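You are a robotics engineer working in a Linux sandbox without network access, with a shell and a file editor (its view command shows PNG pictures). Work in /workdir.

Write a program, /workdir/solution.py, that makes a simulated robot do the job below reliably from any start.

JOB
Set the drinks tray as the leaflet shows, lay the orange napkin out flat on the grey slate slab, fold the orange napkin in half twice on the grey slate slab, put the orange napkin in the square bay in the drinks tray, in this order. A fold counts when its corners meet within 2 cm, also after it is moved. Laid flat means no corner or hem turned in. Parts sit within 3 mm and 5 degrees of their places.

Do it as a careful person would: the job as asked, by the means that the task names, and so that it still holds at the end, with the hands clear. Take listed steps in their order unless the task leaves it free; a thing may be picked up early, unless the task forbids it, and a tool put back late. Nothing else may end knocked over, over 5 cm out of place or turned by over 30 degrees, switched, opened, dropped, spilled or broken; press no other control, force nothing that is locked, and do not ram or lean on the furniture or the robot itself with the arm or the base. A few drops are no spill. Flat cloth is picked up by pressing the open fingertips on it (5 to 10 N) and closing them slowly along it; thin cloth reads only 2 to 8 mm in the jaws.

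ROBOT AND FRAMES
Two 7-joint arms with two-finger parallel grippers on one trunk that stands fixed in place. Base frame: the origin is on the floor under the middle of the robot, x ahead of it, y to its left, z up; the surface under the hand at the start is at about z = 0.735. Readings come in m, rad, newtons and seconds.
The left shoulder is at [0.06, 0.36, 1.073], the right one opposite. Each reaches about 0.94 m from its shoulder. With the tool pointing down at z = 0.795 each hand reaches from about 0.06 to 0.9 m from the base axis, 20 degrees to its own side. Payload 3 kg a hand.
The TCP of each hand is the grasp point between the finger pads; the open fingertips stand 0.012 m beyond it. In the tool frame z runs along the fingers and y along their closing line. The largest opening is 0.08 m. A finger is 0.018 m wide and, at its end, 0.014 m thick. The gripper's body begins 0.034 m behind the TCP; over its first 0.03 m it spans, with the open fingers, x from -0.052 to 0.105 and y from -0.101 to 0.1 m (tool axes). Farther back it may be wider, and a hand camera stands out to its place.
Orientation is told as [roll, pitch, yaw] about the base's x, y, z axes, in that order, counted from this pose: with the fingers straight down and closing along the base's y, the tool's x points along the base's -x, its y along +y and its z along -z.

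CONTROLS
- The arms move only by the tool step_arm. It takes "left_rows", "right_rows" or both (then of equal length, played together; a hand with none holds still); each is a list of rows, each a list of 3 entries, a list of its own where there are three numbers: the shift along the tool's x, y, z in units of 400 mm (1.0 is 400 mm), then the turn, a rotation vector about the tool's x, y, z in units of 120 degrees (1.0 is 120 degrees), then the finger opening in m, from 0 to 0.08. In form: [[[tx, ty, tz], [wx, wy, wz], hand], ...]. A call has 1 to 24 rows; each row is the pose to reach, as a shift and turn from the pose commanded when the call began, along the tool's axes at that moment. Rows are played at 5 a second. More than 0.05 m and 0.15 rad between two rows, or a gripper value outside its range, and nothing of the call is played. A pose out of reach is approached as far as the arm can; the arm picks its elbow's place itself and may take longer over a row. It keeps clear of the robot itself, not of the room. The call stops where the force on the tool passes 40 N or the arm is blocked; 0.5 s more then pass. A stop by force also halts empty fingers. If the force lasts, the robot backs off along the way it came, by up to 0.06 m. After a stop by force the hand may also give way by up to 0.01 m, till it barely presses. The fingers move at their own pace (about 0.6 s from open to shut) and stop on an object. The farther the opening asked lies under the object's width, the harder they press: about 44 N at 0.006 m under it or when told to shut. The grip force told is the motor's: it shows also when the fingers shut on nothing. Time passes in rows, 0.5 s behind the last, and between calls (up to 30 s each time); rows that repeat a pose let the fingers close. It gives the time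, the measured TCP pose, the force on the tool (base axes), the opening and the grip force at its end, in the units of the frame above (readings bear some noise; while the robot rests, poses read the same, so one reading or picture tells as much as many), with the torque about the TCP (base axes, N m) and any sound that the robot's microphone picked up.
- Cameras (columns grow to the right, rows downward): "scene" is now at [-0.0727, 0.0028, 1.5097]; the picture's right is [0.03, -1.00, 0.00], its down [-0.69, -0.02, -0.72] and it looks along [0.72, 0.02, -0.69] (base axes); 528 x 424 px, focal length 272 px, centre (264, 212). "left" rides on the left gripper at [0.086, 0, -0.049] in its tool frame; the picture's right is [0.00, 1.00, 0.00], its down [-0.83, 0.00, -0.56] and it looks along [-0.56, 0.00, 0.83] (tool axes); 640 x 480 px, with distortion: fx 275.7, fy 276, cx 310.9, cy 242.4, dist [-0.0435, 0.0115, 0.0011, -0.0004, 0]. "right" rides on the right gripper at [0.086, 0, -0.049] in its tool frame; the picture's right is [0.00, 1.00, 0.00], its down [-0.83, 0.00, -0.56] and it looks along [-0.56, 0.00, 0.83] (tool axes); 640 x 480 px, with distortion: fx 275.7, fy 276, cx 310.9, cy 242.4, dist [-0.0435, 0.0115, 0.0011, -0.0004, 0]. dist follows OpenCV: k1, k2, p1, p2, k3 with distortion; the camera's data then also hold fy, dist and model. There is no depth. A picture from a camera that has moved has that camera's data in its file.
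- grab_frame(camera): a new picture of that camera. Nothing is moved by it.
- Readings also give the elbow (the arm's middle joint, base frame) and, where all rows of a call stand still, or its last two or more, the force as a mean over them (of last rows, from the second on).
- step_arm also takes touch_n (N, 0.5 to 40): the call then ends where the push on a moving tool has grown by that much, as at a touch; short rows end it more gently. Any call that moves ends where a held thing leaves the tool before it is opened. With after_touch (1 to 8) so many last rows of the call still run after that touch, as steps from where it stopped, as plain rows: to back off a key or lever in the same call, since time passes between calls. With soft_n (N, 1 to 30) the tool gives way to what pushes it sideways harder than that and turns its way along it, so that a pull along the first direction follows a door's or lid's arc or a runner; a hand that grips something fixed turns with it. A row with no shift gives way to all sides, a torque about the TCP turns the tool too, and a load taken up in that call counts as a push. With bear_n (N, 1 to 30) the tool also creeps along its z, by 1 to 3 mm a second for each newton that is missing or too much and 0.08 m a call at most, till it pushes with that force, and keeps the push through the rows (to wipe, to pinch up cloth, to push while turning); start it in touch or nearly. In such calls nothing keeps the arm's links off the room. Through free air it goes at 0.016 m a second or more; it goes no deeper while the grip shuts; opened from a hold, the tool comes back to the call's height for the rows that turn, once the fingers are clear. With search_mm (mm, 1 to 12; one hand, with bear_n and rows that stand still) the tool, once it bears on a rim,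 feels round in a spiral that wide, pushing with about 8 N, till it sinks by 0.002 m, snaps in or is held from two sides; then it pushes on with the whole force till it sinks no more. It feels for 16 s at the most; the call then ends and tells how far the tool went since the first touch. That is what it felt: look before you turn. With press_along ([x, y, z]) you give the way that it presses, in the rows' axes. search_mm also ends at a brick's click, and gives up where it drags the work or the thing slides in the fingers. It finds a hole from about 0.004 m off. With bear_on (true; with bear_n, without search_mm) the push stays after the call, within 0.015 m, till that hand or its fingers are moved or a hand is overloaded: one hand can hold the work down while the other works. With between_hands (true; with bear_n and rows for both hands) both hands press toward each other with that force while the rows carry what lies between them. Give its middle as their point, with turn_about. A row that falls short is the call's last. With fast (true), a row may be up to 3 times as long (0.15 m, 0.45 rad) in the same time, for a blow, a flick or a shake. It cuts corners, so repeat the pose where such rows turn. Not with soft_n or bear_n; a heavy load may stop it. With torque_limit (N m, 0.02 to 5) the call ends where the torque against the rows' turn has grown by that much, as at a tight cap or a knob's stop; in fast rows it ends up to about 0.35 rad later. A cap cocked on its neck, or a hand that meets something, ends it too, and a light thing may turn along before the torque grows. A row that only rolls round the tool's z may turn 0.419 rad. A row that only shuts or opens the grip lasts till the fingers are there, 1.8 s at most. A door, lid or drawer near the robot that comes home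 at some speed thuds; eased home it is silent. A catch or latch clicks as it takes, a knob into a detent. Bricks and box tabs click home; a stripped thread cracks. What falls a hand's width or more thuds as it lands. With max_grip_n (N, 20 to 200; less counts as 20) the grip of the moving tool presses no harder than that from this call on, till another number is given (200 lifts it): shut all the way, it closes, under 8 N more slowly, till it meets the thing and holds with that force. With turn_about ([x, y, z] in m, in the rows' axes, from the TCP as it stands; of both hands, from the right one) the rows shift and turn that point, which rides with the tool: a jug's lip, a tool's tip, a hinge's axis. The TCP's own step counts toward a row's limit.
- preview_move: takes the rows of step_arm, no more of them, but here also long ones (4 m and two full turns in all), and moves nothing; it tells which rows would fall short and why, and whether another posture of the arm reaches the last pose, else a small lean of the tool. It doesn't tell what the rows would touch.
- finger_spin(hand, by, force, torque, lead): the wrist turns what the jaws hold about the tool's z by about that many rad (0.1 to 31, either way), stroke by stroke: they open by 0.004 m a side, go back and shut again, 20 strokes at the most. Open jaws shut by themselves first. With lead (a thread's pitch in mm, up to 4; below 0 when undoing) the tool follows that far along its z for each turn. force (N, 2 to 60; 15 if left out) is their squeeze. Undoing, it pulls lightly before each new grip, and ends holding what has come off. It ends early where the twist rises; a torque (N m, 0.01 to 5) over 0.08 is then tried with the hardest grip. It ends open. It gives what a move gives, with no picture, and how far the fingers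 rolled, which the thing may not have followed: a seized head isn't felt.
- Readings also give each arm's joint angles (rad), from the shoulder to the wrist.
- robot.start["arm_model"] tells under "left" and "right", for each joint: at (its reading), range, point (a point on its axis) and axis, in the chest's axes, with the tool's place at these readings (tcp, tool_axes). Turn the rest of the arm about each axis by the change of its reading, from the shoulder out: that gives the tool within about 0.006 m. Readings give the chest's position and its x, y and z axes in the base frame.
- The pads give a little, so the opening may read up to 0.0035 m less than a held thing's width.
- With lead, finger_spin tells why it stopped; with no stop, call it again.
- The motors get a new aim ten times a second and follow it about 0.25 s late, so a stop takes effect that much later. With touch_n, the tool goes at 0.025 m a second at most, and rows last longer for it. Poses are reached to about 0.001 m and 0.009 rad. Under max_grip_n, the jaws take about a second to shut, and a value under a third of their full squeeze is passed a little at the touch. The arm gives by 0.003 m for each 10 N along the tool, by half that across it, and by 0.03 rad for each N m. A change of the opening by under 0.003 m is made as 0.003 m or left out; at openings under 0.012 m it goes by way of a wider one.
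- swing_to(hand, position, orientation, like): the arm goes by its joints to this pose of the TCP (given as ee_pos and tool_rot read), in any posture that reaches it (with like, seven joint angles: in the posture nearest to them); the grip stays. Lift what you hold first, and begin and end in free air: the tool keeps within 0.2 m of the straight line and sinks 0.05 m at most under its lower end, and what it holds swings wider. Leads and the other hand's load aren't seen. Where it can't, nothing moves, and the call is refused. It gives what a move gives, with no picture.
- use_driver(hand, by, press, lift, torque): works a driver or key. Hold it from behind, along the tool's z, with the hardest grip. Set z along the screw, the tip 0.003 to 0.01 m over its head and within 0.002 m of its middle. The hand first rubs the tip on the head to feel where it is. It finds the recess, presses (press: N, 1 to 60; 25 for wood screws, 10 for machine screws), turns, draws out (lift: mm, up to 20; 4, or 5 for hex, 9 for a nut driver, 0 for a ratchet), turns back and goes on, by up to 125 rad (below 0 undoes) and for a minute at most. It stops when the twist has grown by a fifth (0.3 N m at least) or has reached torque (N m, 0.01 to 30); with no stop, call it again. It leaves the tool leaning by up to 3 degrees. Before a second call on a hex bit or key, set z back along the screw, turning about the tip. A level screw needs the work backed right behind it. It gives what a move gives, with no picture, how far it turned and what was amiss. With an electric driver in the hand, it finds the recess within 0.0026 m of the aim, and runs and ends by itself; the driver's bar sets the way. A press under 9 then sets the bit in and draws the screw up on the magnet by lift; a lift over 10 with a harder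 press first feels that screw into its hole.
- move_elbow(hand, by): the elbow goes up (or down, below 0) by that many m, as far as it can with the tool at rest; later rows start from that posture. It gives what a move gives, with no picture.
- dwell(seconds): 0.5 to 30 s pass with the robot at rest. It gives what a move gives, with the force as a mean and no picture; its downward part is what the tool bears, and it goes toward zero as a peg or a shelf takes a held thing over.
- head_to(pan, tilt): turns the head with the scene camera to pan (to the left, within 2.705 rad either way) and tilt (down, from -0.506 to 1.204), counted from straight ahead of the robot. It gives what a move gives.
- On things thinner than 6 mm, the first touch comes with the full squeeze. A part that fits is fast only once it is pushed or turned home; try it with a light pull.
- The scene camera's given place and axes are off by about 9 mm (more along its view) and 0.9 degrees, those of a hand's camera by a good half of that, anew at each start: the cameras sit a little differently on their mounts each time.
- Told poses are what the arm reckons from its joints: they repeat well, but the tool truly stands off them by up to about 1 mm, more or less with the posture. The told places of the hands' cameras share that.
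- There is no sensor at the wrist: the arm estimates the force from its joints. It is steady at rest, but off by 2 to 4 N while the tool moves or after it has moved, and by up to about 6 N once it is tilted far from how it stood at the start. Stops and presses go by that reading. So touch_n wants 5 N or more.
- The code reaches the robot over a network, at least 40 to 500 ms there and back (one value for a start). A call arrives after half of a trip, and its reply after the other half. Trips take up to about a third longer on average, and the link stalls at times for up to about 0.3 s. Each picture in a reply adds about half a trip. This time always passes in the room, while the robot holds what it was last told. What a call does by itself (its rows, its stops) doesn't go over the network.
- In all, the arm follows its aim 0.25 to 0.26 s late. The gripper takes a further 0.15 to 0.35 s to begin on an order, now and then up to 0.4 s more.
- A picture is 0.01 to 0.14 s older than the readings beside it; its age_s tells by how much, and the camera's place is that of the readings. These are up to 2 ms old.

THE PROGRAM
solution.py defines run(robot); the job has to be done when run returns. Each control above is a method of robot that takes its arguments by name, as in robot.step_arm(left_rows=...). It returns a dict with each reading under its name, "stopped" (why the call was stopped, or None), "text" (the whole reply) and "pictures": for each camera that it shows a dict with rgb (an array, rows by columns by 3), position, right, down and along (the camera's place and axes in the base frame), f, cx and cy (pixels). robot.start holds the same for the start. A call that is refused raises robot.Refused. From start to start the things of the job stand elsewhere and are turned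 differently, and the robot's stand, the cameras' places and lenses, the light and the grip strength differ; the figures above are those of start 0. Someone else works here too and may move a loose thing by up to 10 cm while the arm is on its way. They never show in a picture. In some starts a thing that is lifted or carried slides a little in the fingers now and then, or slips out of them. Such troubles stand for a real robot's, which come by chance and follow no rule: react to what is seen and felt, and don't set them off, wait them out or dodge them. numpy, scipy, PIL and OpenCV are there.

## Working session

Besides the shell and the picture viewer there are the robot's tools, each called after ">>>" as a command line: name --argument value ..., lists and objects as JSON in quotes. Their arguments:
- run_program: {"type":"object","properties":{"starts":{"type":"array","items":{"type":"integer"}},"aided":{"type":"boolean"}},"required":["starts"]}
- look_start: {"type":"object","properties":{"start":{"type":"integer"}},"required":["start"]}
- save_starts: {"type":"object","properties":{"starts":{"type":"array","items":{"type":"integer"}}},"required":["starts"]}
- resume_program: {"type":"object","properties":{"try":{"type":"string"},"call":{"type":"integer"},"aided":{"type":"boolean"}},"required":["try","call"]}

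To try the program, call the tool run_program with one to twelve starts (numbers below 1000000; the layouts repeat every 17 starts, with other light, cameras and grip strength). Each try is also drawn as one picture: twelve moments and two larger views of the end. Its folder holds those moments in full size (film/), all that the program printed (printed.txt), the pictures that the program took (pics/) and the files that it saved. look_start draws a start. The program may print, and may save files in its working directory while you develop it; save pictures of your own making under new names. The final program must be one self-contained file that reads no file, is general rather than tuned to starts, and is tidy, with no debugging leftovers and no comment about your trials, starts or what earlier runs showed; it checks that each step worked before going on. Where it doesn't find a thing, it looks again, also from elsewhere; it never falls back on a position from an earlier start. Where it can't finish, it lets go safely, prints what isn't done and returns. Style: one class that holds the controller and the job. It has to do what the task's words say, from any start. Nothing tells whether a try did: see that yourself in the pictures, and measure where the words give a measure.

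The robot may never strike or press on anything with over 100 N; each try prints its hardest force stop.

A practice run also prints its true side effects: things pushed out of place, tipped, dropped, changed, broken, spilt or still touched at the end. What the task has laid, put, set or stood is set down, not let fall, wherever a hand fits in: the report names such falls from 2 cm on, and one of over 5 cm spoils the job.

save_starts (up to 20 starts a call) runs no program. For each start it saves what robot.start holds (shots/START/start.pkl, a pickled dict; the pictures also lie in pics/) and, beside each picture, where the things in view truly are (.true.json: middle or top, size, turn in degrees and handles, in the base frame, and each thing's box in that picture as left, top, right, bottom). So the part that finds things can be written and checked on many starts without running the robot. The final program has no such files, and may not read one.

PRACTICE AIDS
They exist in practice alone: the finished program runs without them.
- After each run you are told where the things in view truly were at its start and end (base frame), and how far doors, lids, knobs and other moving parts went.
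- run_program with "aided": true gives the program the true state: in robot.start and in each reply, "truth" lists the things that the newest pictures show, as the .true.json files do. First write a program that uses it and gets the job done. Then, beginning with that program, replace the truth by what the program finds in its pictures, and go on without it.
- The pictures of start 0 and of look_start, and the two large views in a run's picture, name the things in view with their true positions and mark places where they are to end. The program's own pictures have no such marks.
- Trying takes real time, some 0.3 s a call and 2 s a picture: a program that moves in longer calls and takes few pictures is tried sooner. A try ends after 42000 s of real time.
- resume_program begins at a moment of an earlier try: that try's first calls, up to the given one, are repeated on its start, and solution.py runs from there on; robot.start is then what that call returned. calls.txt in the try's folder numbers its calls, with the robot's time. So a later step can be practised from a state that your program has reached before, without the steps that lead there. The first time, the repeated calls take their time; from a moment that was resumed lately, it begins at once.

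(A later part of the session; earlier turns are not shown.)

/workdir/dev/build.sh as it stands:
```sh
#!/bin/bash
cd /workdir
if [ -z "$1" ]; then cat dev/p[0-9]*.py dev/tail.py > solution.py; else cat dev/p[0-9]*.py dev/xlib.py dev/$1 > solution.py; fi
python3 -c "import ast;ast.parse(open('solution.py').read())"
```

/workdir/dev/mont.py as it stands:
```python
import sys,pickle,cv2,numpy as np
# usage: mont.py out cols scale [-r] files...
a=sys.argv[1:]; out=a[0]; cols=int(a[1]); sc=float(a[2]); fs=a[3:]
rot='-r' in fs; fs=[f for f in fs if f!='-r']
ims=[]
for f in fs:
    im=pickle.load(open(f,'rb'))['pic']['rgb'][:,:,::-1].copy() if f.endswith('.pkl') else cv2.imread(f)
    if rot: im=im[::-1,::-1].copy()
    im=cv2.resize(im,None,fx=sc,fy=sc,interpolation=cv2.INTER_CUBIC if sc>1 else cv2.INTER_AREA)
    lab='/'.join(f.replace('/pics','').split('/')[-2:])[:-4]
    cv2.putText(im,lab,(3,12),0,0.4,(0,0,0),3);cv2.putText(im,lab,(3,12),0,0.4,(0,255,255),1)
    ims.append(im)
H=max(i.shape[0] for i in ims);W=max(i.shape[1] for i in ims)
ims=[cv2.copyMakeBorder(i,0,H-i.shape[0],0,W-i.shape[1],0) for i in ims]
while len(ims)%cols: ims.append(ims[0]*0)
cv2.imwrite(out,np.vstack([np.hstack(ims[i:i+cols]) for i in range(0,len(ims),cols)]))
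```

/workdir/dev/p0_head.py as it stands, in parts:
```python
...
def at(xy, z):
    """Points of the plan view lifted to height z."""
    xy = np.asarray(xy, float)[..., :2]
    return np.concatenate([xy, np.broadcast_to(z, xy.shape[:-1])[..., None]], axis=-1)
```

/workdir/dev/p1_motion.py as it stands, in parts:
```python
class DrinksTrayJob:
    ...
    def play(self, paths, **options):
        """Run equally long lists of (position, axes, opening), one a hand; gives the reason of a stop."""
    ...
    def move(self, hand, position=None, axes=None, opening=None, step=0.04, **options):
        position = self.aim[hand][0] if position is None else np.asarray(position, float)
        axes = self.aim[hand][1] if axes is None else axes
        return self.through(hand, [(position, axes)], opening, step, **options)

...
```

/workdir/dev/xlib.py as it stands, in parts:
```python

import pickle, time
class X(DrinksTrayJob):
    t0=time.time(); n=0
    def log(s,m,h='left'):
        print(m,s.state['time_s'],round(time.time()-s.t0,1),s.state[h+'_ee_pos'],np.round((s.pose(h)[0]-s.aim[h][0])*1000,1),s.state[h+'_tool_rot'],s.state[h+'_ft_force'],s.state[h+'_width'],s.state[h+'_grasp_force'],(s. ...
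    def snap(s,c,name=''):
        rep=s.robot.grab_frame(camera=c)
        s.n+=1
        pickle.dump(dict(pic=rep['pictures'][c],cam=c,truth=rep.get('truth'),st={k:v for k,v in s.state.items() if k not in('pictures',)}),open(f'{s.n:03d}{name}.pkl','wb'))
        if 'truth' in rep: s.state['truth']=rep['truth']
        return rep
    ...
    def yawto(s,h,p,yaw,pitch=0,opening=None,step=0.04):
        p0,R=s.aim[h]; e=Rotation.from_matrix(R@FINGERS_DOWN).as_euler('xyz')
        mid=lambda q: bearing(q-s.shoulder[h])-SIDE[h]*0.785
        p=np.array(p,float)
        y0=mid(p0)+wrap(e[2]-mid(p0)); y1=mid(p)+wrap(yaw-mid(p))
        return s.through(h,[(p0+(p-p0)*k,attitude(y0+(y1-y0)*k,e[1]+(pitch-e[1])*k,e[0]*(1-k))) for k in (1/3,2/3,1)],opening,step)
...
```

>>> run_program --starts '[0,1,3,4]' --aided true

```text
start 0: the program ran to its end; ended at 60 s after 30 calls; force stops 1, the hardest at 45 N; side effects: none; picture: runs/005_start0/film.png
truly, at the start (base frame, m): walnut drinks tray middle [0.782, -0.018, 0.746], turned 80.0 degrees; walnut wine decanter middle [0.858, -0.311, 0.799], turned -165.0 degrees; amber glass stopper middle [0.745, -0.262, 0.753], turned -100.0 degrees; green liqueur glass middle [0.532, -0.031, 0.762], turned 97.0 degrees; green liqueur glass middle [0.566, 0.134, 0.762], turned 172.0 degrees; green liqueur glass middle [0.595, -0.088, 0.762], turned -99.0 degrees; green liqueur glass middle [0.598, -0.011, 0.762], turned 92.0 degrees; green liqueur glass middle [0.544, -0.296, 0.762], turned -6.0 degrees; green liqueur glass middle [0.606, -0.21, 0.762], turned -73.0 degrees; yellow olive pot middle [0.63, -0.286, 0.759], turned 2.0 degrees; yellow pot lid middle [0.574, -0.374, 0.75], turned -114.0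 degrees; orange napkin middle [0.7, 0.343, 0.751], its own corners [[0.73, 0.403, 0.736], [0.717, 0.276, 0.736], [0.732, 0.311, 0.766], [0.619, 0.429, 0.736]], 31% lying open; grey slate slab top [0.72, 0.313, 0.735], turned 0.0 degrees; square bay in the drinks tray top [0.765, -0.111, 0.743], turned 80.0 degrees; wooden stopper ring middle [0.738, -0.342, 0.743], turned -90.0 degrees
truly, at the end (base frame, m): walnut drinks tray middle [0.782, -0.018, 0.746], turned 80.0 degrees; walnut wine decanter middle [0.858, -0.311, 0.799], turned -165.0 degrees; amber glass stopper middle [0.745, -0.262, 0.753], turned -100.0 degrees; green liqueur glass middle [0.532, -0.031, 0.762], turned 97.0 degrees; green liqueur glass middle [0.566, 0.134, 0.762], turned 172.0 degrees; green liqueur glass middle [0.595, -0.088, 0.762], turned -99.0 degrees; green liqueur glass middle [0.598, -0.011, 0.762], turned 92.0 degrees; green liqueur glass middle [0.544, -0.296, 0.762], turned -6.0 degrees; green liqueur glass middle [0.606, -0.21, 0.762], turned -73.0 degrees; yellow olive pot middle [0.63, -0.286, 0.759], turned 2.0 degrees; yellow pot lid middle [0.574, -0.374, 0.75], turned -114.0 degrees; orange napkin middle [0.69, 0.333, 0.745], its own corners [[0.718, 0.28, 0.743], [0.707, 0.253, 0.743], [0.785, 0.341, 0.742], [0.573, 0.449, 0.753]], 36% lying open; grey slate slab top [0.72, 0.313, 0.735], turned 0.0 degrees; square bay in the drinks tray top [0.765, -0.111, 0.743], turned 80.0 degrees; brass acorn cap middle [0.785, 0.515, 0.747], turned -90.0 degrees; brass acorn cap middle [0.84, 0.515, 0.747], turned -90.0 degrees
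touch 6.7 7.7 [0.6364, 0.4108, 0.7488] [0. 0. 0.] [0.002, -0.002, -0.815] [-0.4, 0.6, 0.5] 0.04 0.0 stopped in row 6 (left hand): the force on the tool changed by as much []
pinch 11.1 23.3 [0.6392, 0.4106, 0.7489] [-0.1  0.   0. ] [0.002, 0.002, -0.815] [0.3, -1.7, 0.4] 0.0017 44.3  []
up 14.8 39.1 [0.8185, 0.2634, 1.101] [-1.5  0.4  1. ] [0.002, 0.002, -0.815] [-0.7, -1.0, -0.5] 0.0017 43.6  []
r 18.1 51.3 [0.62, 0.0989, 1.0209] [ 0.  -1.1  0.9] [0.001, -0.246, 0.901] [-0.6, 1.1, 0.4] 0.08 0.0  []
[[0.815 0.237 0.864]
 [0.863 0.181 0.756]
 [0.756 0.261 0.858]
 [0.802 0.245 1.096]]
laid 25.2 77.6 [0.5726, 0.4284, 0.7702] [0. 0. 0.] [0.002, -0.003, -0.676] [-0.3, -1.9, -0.4] 0.0017 43.7  []
[[0.678 0.369 0.736]
 [0.832 0.238 0.74 ]
 [0.664 0.277 0.736]
 [0.555 0.441 0.766]] 0.45
[[0.815 0.223 0.86 ]
 [0.876 0.261 0.751]
 [0.779 0.208 0.845]
 [0.812 0.21  1.088]]
laid 35.3 119.6 [0.5713, 0.4319, 0.7704] [-0.3  0.2  0.4] [0.0, -0.003, 0.881] [0.2, -0.4, 0.7] 0.0016 44.5  []
[[0.702 0.298 0.736]
 [0.835 0.346 0.738]
 [0.712 0.272 0.736]
 [0.562 0.409 0.761]] 0.37
[[0.818 0.229 0.861]
 [0.768 0.222 0.749]
 [0.889 0.245 0.846]
 [0.832 0.249 1.096]]
laid 48.6 178.2 [0.5715, 0.4326, 0.7726] [-0.1  0.9  2.6] [0.005, -0.005, -2.242] [-0.3, -1.5, 0.9] 0.0016 43.6  []
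[[0.718 0.281 0.744]
 [0.709 0.254 0.744]
 [0.784 0.341 0.745]
 [0.584 0.451 0.766]] 0.36
top 59.7 194.5 [0.7694, 0.3121, 0.9791] [-0.6 -0.9 -0.9] [0.004, 0.351, 0.002] [-1.0, -0.8, -0.5] 0.0796 0.1  []

start 1: the program ran to its end; ended at 57 s after 30 calls; force stops 0; side effects: none; picture: runs/005_start1/film.png
truly, at the start (base frame, m): walnut drinks tray middle [0.784, -0.059, 0.746], turned -89.0 degrees; walnut wine decanter middle [0.973, -0.33, 0.799], turned -107.0 degrees; amber glass stopper middle [0.834, -0.371, 0.754], turned -84.0 degrees; green liqueur glass middle [0.594, 0.109, 0.762], turned 97.0 degrees; green liqueur glass middle [0.589, 0.049, 0.762], turned -99.0 degrees; green liqueur glass middle [0.61, -0.146, 0.762], turned -162.0 degrees; green liqueur glass middle [0.573, -0.317, 0.762], turned 8.0 degrees; green liqueur glass middle [0.806, -0.31, 0.762], turned 171.0 degrees; green liqueur glass middle [0.562, -0.227, 0.762], turned -165.0 degrees; yellow olive pot middle [0.56, -0.058, 0.759], turned 144.0 degrees; yellow pot lid middle [0.657, -0.32, 0.75], turned -22.0 degrees; orange napkin middle [0.666, 0.261, 0.752], its own corners [[0.658, 0.32, 0.736], [0.726, 0.219, 0.736], [0.704, 0.271, 0.776], [0.581, 0.305, 0.735]], 28% lying open; grey slate slab top [0.72, 0.313, 0.735], turned 0.0 degrees; square bay in the drinks tray top [0.782, 0.036, 0.743], turned -89.0 degrees; wooden stopper ring middle [0.834, -0.371, 0.743], turned -84.0 degrees; brass acorn cap middle [0.785, 0.515, 0.747], turned -90.0 degrees
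truly, at the end (base frame, m): walnut drinks tray middle [0.784, -0.059, 0.746], turned -89.0 degrees; walnut wine decanter middle [0.973, -0.33, 0.799], turned -107.0 degrees; amber glass stopper middle [0.834, -0.371, 0.754], turned -84.0 degrees; green liqueur glass middle [0.594, 0.109, 0.762], turned 97.0 degrees; green liqueur glass middle [0.589, 0.049, 0.762], turned -99.0 degrees; green liqueur glass middle [0.61, -0.146, 0.762], turned -162.0 degrees; green liqueur glass middle [0.573, -0.317, 0.762], turned 8.0 degrees; green liqueur glass middle [0.806, -0.31, 0.762], turned 171.0 degrees; green liqueur glass middle [0.562, -0.227, 0.762], turned -165.0 degrees; yellow olive pot middle [0.56, -0.058, 0.759], turned 144.0 degrees; yellow pot lid middle [0.657, -0.32, 0.75], turned -22.0 degrees; orange napkin middle [0.624, 0.347, 0.747], its own corners [[0.686, 0.289, 0.747], [0.67, 0.268, 0.736], [0.699, 0.29, 0.748], [0.587, 0.458, 0.736]], 27% lying open; grey slate slab top [0.72, 0.313, 0.735], turned 0.0 degrees; square bay in the drinks tray top [0.782, 0.036, 0.743], turned -89.0 degrees; brass acorn cap middle [0.785, 0.515, 0.747], turned -90.0 degrees; brass acorn cap middle [0.84, 0.515, 0.747], turned -90.0 degrees
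touch 6.6 8.3 [0.6036, 0.2937, 0.7488] [0. 0. 0.] [-0.002, 0.003, -0.473] [0.7, 0.1, 2.2] 0.0401 0.1 stopped in row 6 (left hand): the force on the tool changed by as much []
pinch 10.3 23.2 [0.6035, 0.2933, 0.7486] [0. 0. 0.] [-0.002, -0.004, -0.483] [-0.3, -0.4, 5.6] 0.002 37.9  []
up 14.0 41.8 [0.8206, 0.2632, 1.0965] [0. 0. 0.] [-0.003, -0.002, -0.481] [0.0, 1.5, -0.3] 0.002 38.2  []
r 16.6 51.7 [0.6198, 0.1007, 1.0194] [-0.2  0.7 -0.6] [0.0, -0.251, 0.899] [0.5, -0.8, -2.2] 0.0799 0.1  []
[[0.844 0.258 0.918]
 [0.825 0.182 0.828]
 [0.797 0.286 0.894]
 [0.794 0.259 1.077]]
laid 23.6 77.2 [0.5722, 0.4303, 0.7692] [ 0.6 -1.4 -0.8] [0.002, 0.0, -0.609] [1.0, 0.8, -0.4] 0.002 38.4  []
[[0.731 0.366 0.736]
 [0.736 0.257 0.736]
 [0.679 0.312 0.737]
 [0.544 0.43  0.745]] 0.31
[[0.82  0.266 0.915]
 [0.876 0.197 0.833]
 [0.835 0.283 0.883]
 [0.809 0.205 1.073]]
laid 33.8 127.3 [0.5703, 0.43, 0.7693] [-1.3 -1.7 -0.7] [-0.002, -0.007, 0.886] [1.1, 0.5, 0.1] 0.002 38.1  []
[[0.694 0.395 0.743]
 [0.782 0.311 0.756]
 [0.688 0.359 0.736]
 [0.561 0.401 0.745]] 0.38
[[0.831 0.189 0.919]
 [0.745 0.211 0.839]
 [0.834 0.196 0.885]
 [0.837 0.261 1.074]]
laid 46.7 179.4 [0.5711, 0.4313, 0.7704] [-0.5 -0.4  0.4] [0.0, -0.004, -2.213] [0.7, -0.2, 1.0] 0.002 38.3  []
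[[0.688 0.289 0.747]
 [0.67  0.267 0.736]
 [0.699 0.291 0.748]
 [0.586 0.457 0.747]] 0.26
top 56.7 196.0 [0.7696, 0.3123, 0.9798] [-0.4 -0.7 -0.2] [-0.002, 0.351, -0.002] [0.8, -0.5, 0.3] 0.0799 0.1  []

start 3: the program ran to its end; ended at 66 s after 30 calls; force stops 0; side effects: none; picture: runs/005_start3/film.png
truly, at the start (base frame, m): walnut drinks tray middle [0.796, -0.043, 0.746], turned -87.0 degrees; walnut wine decanter middle [0.932, -0.327, 0.799], turned 167.0 degrees; amber glass stopper middle [0.736, -0.292, 0.754], turned -81.0 degrees; green liqueur glass middle [0.637, 0.107, 0.762], turned -52.0 degrees; green liqueur glass middle [0.574, -0.005, 0.762], turned -92.0 degrees; green liqueur glass middle [0.61, -0.161, 0.762], turned 88.0 degrees; green liqueur glass middle [0.629, -0.069, 0.762], turned -168.0 degrees; green liqueur glass middle [0.54, -0.11, 0.762], turned 18.0 degrees; green liqueur glass middle [0.652, -0.307, 0.762], turned -118.0 degrees; yellow olive pot middle [0.819, -0.303, 0.759], turned 5.0 degrees; yellow pot lid middle [0.563, -0.26, 0.75], turned -92.0 degrees; orange napkin middle [0.712, 0.366, 0.751], its own corners [[0.708, 0.426, 0.736], [0.778, 0.365, 0.736], [0.714, 0.301, 0.736], [0.622, 0.434, 0.736]], 33% lying open; grey slate slab top [0.72, 0.313, 0.735], turned 0.0 degrees; square bay in the drinks tray top [0.791, 0.052, 0.743], turned -87.0 degrees; brass acorn cap middle [0.785, 0.515, 0.747], turned -90.0 degrees; green roof middle [0.645, 0.597, 0.759], turned -90.0 degrees
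truly, at the end (base frame, m): walnut drinks tray middle [0.796, -0.043, 0.746], turned -87.0 degrees; walnut wine decanter middle [0.932, -0.327, 0.799], turned 167.0 degrees; amber glass stopper middle [0.736, -0.292, 0.754], turned -81.0 degrees; green liqueur glass middle [0.637, 0.107, 0.762], turned -52.0 degrees; green liqueur glass middle [0.574, -0.005, 0.762], turned -92.0 degrees; green liqueur glass middle [0.61, -0.161, 0.762], turned 88.0 degrees; green liqueur glass middle [0.629, -0.069, 0.762], turned -168.0 degrees; green liqueur glass middle [0.54, -0.11, 0.762], turned 18.0 degrees; green liqueur glass middle [0.652, -0.307, 0.762], turned -118.0 degrees; yellow olive pot middle [0.819, -0.303, 0.759], turned 5.0 degrees; yellow pot lid middle [0.563, -0.26, 0.75], turned -92.0 degrees; orange napkin middle [0.686, 0.334, 0.745], its own corners [[0.717, 0.316, 0.745], [0.74, 0.24, 0.736], [0.783, 0.356, 0.744], [0.584, 0.454, 0.752]], 40% lying open; grey slate slab top [0.72, 0.313, 0.735], turned 0.0 degrees; square bay in the drinks tray top [0.791, 0.052, 0.743], turned -87.0 degrees; brass acorn cap middle [0.785, 0.515, 0.747], turned -90.0 degrees; brass acorn cap middle [0.84, 0.515, 0.747], turned -90.0 degrees
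touch 5.8 6.1 [0.6422, 0.4185, 0.749] [0. 0. 0.] [0.0, -0.002, -0.644] [-1.2, 1.5, 0.9] 0.04 0.1 stopped in row 6 (left hand): the force on the tool changed by as much []
pinch 14.8 35.9 [0.6433, 0.418, 0.7491] [0. 0. 0.] [0.0, -0.006, -0.647] [-2.3, -0.5, 7.1] 0.0064 9.8  []
up 18.6 50.6 [0.8196, 0.2626, 1.0946] [0. 0. 0.] [-0.005, -0.002, -0.647] [-0.4, 0.5, -0.5] 0.0018 29.6  []
r 21.1 58.0 [0.6193, 0.0999, 1.0204] [-0.7 -0.1  0.4] [-0.003, -0.246, 0.904] [-0.2, -1.9, 1.5] 0.08 0.1  []
[[0.818 0.242 0.866]
 [0.845 0.211 0.754]
 [0.823 0.275 0.842]
 [0.801 0.261 1.087]]
laid 28.5 80.3 [0.5719, 0.4325, 0.7697] [ 0.3  0.8 -0.3] [0.003, 0.0, -0.661] [0.4, 0.3, -0.2] 0.0018 29.1  []
[[0.695 0.325 0.738]
 [0.83  0.236 0.736]
 [0.704 0.339 0.736]
 [0.552 0.45  0.758]] 0.56
[[0.834 0.213 0.873]
 [0.845 0.263 0.752]
 [0.794 0.229 0.844]
 [0.797 0.217 1.09 ]]
laid 40.1 125.8 [0.5716, 0.4327, 0.7697] [-0.   1.  -0.3] [0.0, -0.001, 0.893] [-1.1, -0.2, 0.1] 0.0018 29.0  []
[[0.678 0.326 0.743]
 [0.829 0.27  0.739]
 [0.674 0.319 0.736]
 [0.549 0.424 0.76 ]] 0.56
[[0.813 0.258 0.873]
 [0.786 0.205 0.759]
 [0.855 0.224 0.844]
 [0.843 0.242 1.087]]
laid 53.9 180.6 [0.5731, 0.4315, 0.7712] [ 1.5 -0.2  1.2] [0.005, 0.002, -2.25] [-0.7, 0.0, -2.0] 0.0018 29.2  []
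[[0.715 0.317 0.747]
 [0.741 0.239 0.736]
 [0.781 0.355 0.75 ]
 [0.598 0.443 0.758]] 0.4
top 66.0 201.8 [0.7713, 0.3132, 0.9793] [ 1.3  0.2 -0.7] [0.0, 0.353, 0.003] [-1.6, 1.2, 0.7] 0.0797 0.0  []

start 4: the program ran to its end; ended at 58 s after 30 calls; force stops 0; side effects: none; picture: runs/005_start4/film.png
truly, at the start (base frame, m): walnut drinks tray middle [0.787, -0.091, 0.746], turned -95.0 degrees; walnut wine decanter middle [0.877, -0.354, 0.799], turned -11.0 degrees; amber glass stopper middle [0.614, -0.13, 0.753], turned 113.0 degrees; green liqueur glass middle [0.559, 0.097, 0.762], turned -105.0 degrees; green liqueur glass middle [0.621, 0.028, 0.762], turned 128.0 degrees; green liqueur glass middle [0.628, -0.059, 0.762], turned 58.0 degrees; green liqueur glass middle [0.547, -0.119, 0.762], turned 57.0 degrees; green liqueur glass middle [0.622, -0.281, 0.762], turned 0.0 degrees; green liqueur glass middle [0.628, -0.203, 0.762], turned -123.0 degrees; yellow olive pot middle [0.668, -0.357, 0.759], turned -78.0 degrees; yellow pot lid middle [0.577, -0.367, 0.75], turned 25.0 degrees; orange napkin middle [0.728, 0.286, 0.75], its own corners [[0.766, 0.341, 0.736], [0.786, 0.238, 0.736], [0.677, 0.166, 0.736], [0.679, 0.39, 0.737]], 40% lying open; grey slate slab top [0.72, 0.313, 0.735], turned 0.0 degrees; square bay in the drinks tray top [0.795, 0.003, 0.743], turned -95.0 degrees; wooden stopper ring middle [0.738, -0.342, 0.743], turned -90.0 degrees; brass acorn cap middle [0.785, 0.515, 0.747], turned -90.0 degrees
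truly, at the end (base frame, m): walnut drinks tray middle [0.787, -0.091, 0.746], turned -95.0 degrees; walnut wine decanter middle [0.877, -0.354, 0.799], turned -11.0 degrees; amber glass stopper middle [0.614, -0.13, 0.753], turned 113.0 degrees; green liqueur glass middle [0.559, 0.097, 0.762], turned -105.0 degrees; green liqueur glass middle [0.621, 0.028, 0.762], turned 128.0 degrees; green liqueur glass middle [0.628, -0.059, 0.762], turned 58.0 degrees; green liqueur glass middle [0.547, -0.119, 0.762], turned 57.0 degrees; green liqueur glass middle [0.622, -0.281, 0.762], turned 0.0 degrees; green liqueur glass middle [0.628, -0.203, 0.762], turned -123.0 degrees; yellow olive pot middle [0.668, -0.357, 0.759], turned -78.0 degrees; yellow pot lid middle [0.577, -0.367, 0.75], turned 25.0 degrees; orange napkin middle [0.667, 0.325, 0.746], its own corners [[0.767, 0.381, 0.736], [0.699, 0.218, 0.736], [0.682, 0.353, 0.736], [0.569, 0.457, 0.745]], 39% lying open; grey slate slab top [0.72, 0.313, 0.735], turned 0.0 degrees; square bay in the drinks tray top [0.795, 0.003, 0.743], turned -95.0 degrees; brass acorn cap middle [0.785, 0.515, 0.747], turned -90.0 degrees; brass acorn cap middle [0.84, 0.515, 0.747], turned -90.0 degrees
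touch 6.9 7.4 [0.6898, 0.3672, 0.7484] [0. 0. 0.] [-0.003, 0.004, -1.131] [0.3, 0.9, 0.8] 0.04 0.0 stopped in row 6 (left hand): the force on the tool changed by as much []
pinch 11.3 21.9 [0.6903, 0.3673, 0.7482] [0. 0. 0.] [0.002, -0.004, -1.13] [-0.7, -1.7, 8.0] 0.002 40.0  []
up 14.7 35.4 [0.821, 0.2618, 1.096] [0. 0. 0.] [0.0, -0.004, -1.131] [-0.3, 0.2, 0.0] 0.002 40.5  []
r 17.3 45.3 [0.6196, 0.1, 1.0188] [-0.4 -0.  -1.2] [-0.004, -0.25, 0.904] [0.6, -0.9, -0.9] 0.0801 0.0  []
[[0.883 0.288 0.893]
 [0.862 0.216 0.765]
 [0.805 0.253 0.849]
 [0.808 0.259 1.087]]
laid 24.7 72.7 [0.5692, 0.4307, 0.7707] [-2.4 -1.   0.7] [0.007, -0.005, -0.752] [1.3, -1.8, 0.5] 0.0017 40.2  []
[[0.659 0.374 0.736]
 [0.841 0.282 0.736]
 [0.674 0.332 0.736]
 [0.558 0.452 0.759]] 0.42
[[0.829 0.199 0.886]
 [0.843 0.308 0.766]
 [0.817 0.232 0.848]
 [0.799 0.221 1.085]]
laid 34.4 112.4 [0.5704, 0.4323, 0.7709] [-1.2  0.6  0.9] [-0.002, 0.0, 0.88] [1.3, -0.9, 0.6] 0.002 39.9  []
[[0.624 0.267 0.745]
 [0.837 0.36  0.738]
 [0.727 0.299 0.736]
 [0.55  0.419 0.76 ]] 0.43
[[0.805 0.268 0.886]
 [0.813 0.179 0.764]
 [0.825 0.229 0.851]
 [0.837 0.247 1.086]]
laid 46.9 169.3 [0.5731, 0.4332, 0.7694] [ 1.5  1.5 -0.6] [0.0, -0.002, -2.215] [2.7, -2.3, -1.1] 0.0017 39.4  []
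[[0.768 0.38  0.736]
 [0.7   0.218 0.736]
 [0.682 0.353 0.737]
 [0.592 0.446 0.757]] 0.39
top 57.5 186.2 [0.771, 0.3127, 0.9797] [ 1.  -0.3 -0.3] [0.009, 0.351, 0.0] [0.8, -0.5, 1.3] 0.0798 0.0  []
```

```bash
cd /workdir
F=""; for s in 0 1 3 4; do for n in 001hang 002laid 004laid 007top; do F="$F runs/005_start$s/$n.pkl"; done; done; python3 dev/mont.py v/a.png 4 0.7 -r $F; cat runs/005_start0/calls.txt | tail -8
```

```text
23 48.6 s step_arm
24 48.8 s grab_frame
25 49.7 s step_arm
26 50.9 s step_arm
27 52.2 s step_arm
28 55.4 s step_arm
29 59.7 s step_arm
30 59.8 s grab_frame
```

View /workdir/v/a.png

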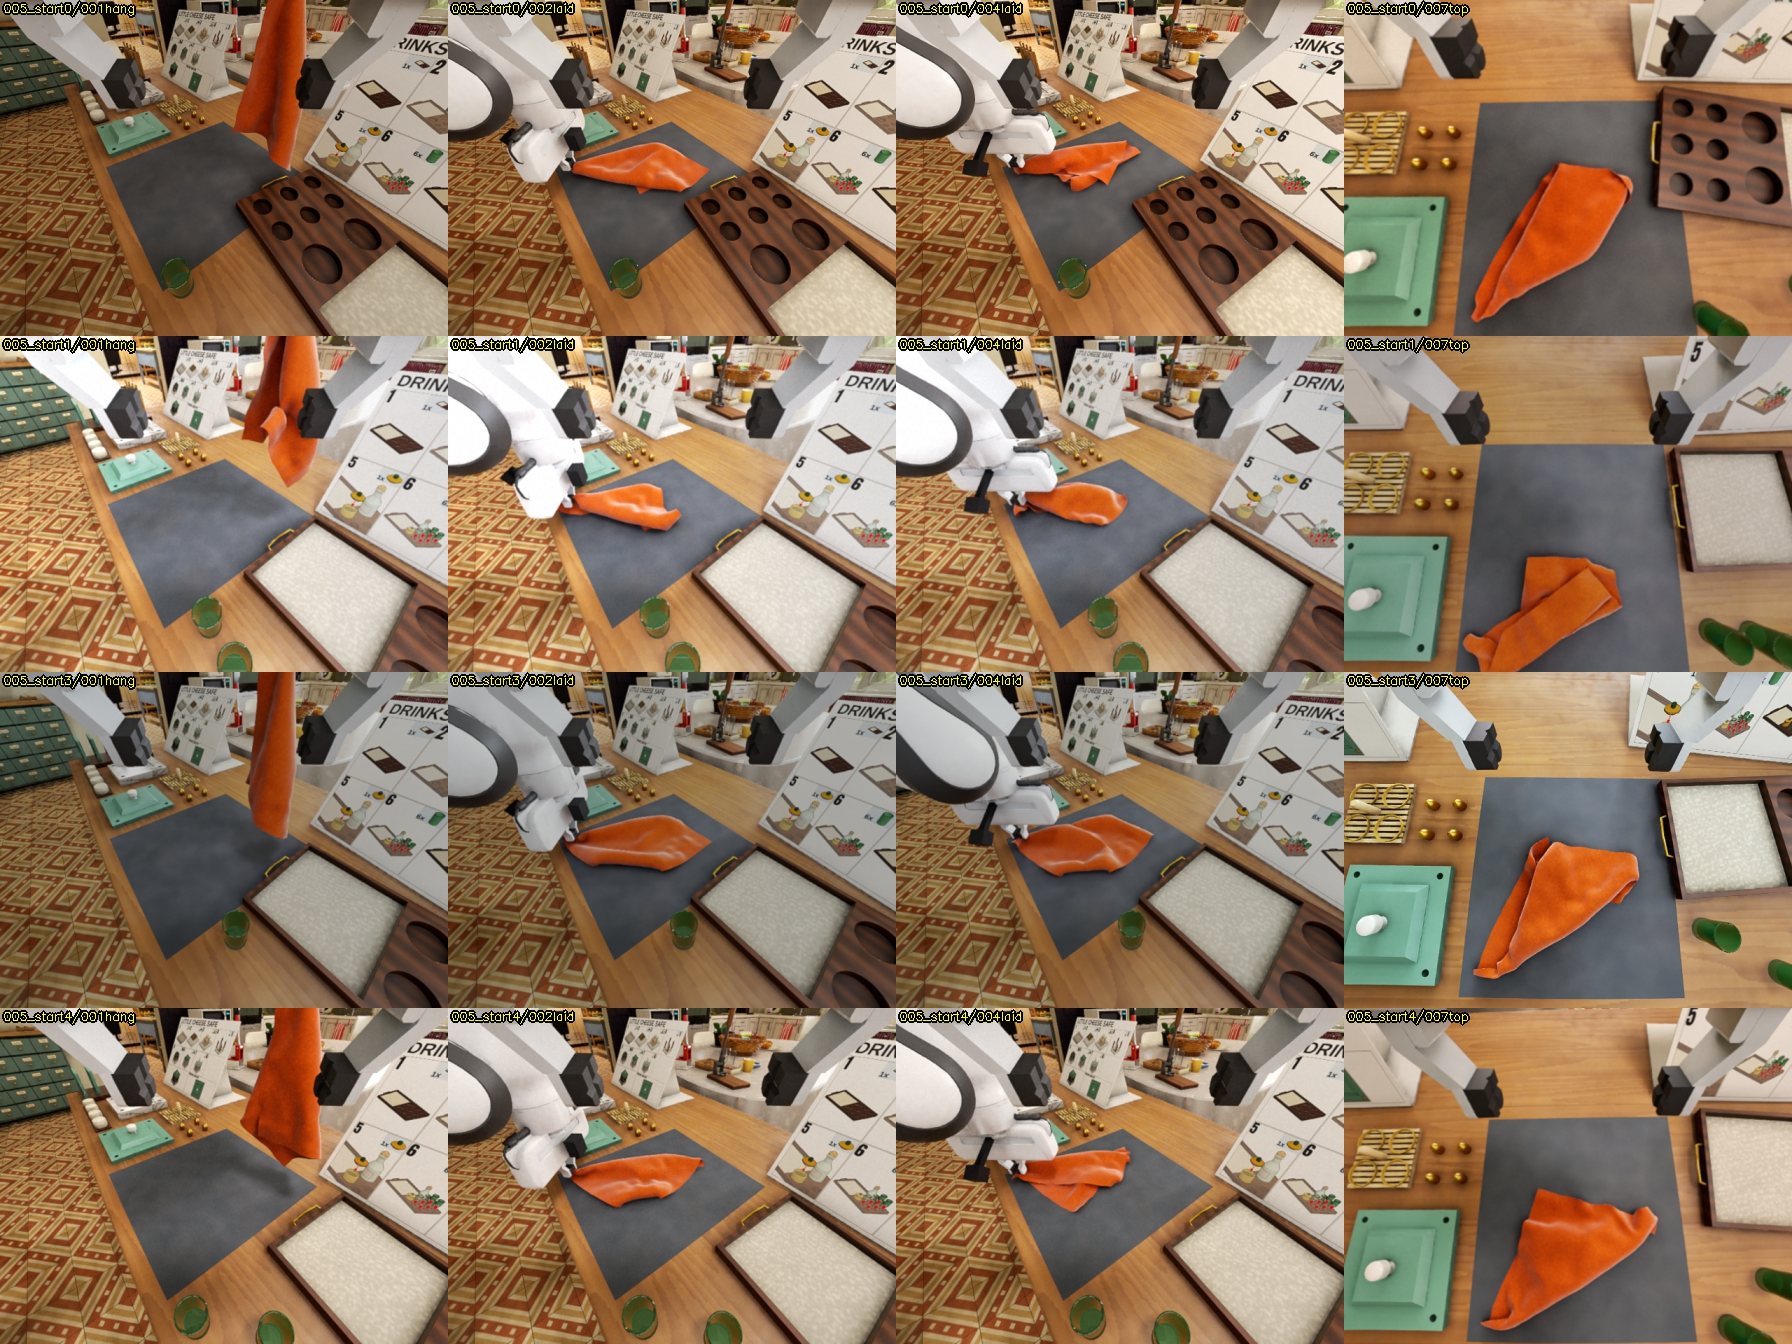

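```bash
cd /workdir; grep -i stop runs/005_start0/calls.txt; python3 - <<'E'
import re
s=open('dev/xlib.py').read()
s=s.replace("import pickle, time\n","""import pickle, time, builtins
def print(*a):
    with open('log.txt','a') as f: builtins.print(*a,file=f)
np.set_printoptions(precision=4,suppress=True,linewidth=200)
""")
s+='''    def play(s,paths,**o):
        r=super().play(paths,**o)
        if (r and 'as was asked' not in r) or 'reach' in s.state['text'] or 'sound' in s.state['text']:
            for h in paths: s.log('  !'+h,h)
        return r
'''
open('dev/xlib.py','w').write(s)
E
cat > dev/x2.py <<'E'
def run(robot):
    s=X(robot); pi=np.pi
    s.move('left',[0.45,0.42,1.05])
    h='right'
    s.move(h,at(s.aim[h][0],1.03))
    for p,y,t in [((0.62,-0.30,0.98),0,0.15),((0.64,-0.05,0.98),0,0.15),((0.74,-0.22,0.98),pi/2,0.1),((0.74,-0.06,0.95),pi,0.45),((0.80,-0.33,0.96),pi,0.5)]:
        s.yawto(h,p,y,t); s.log('v',h); s.snap(h,'r')
    s.yawto(h,[0.45,-0.42,1.05],0,0)
    h='left'
    for p,y,t in [((0.64,0.0,0.98),0,0.15),((0.74,0.14,0.98),-pi/2,0.1),((0.74,0.0,0.95),-pi,0.45),((0.70,0.3,1.0),-pi,0.45)]:
        s.yawto(h,p,y,t); s.log('v',h); s.snap(h,'l')
E
dev/build.sh x2.py
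```

```text
(no output)
```

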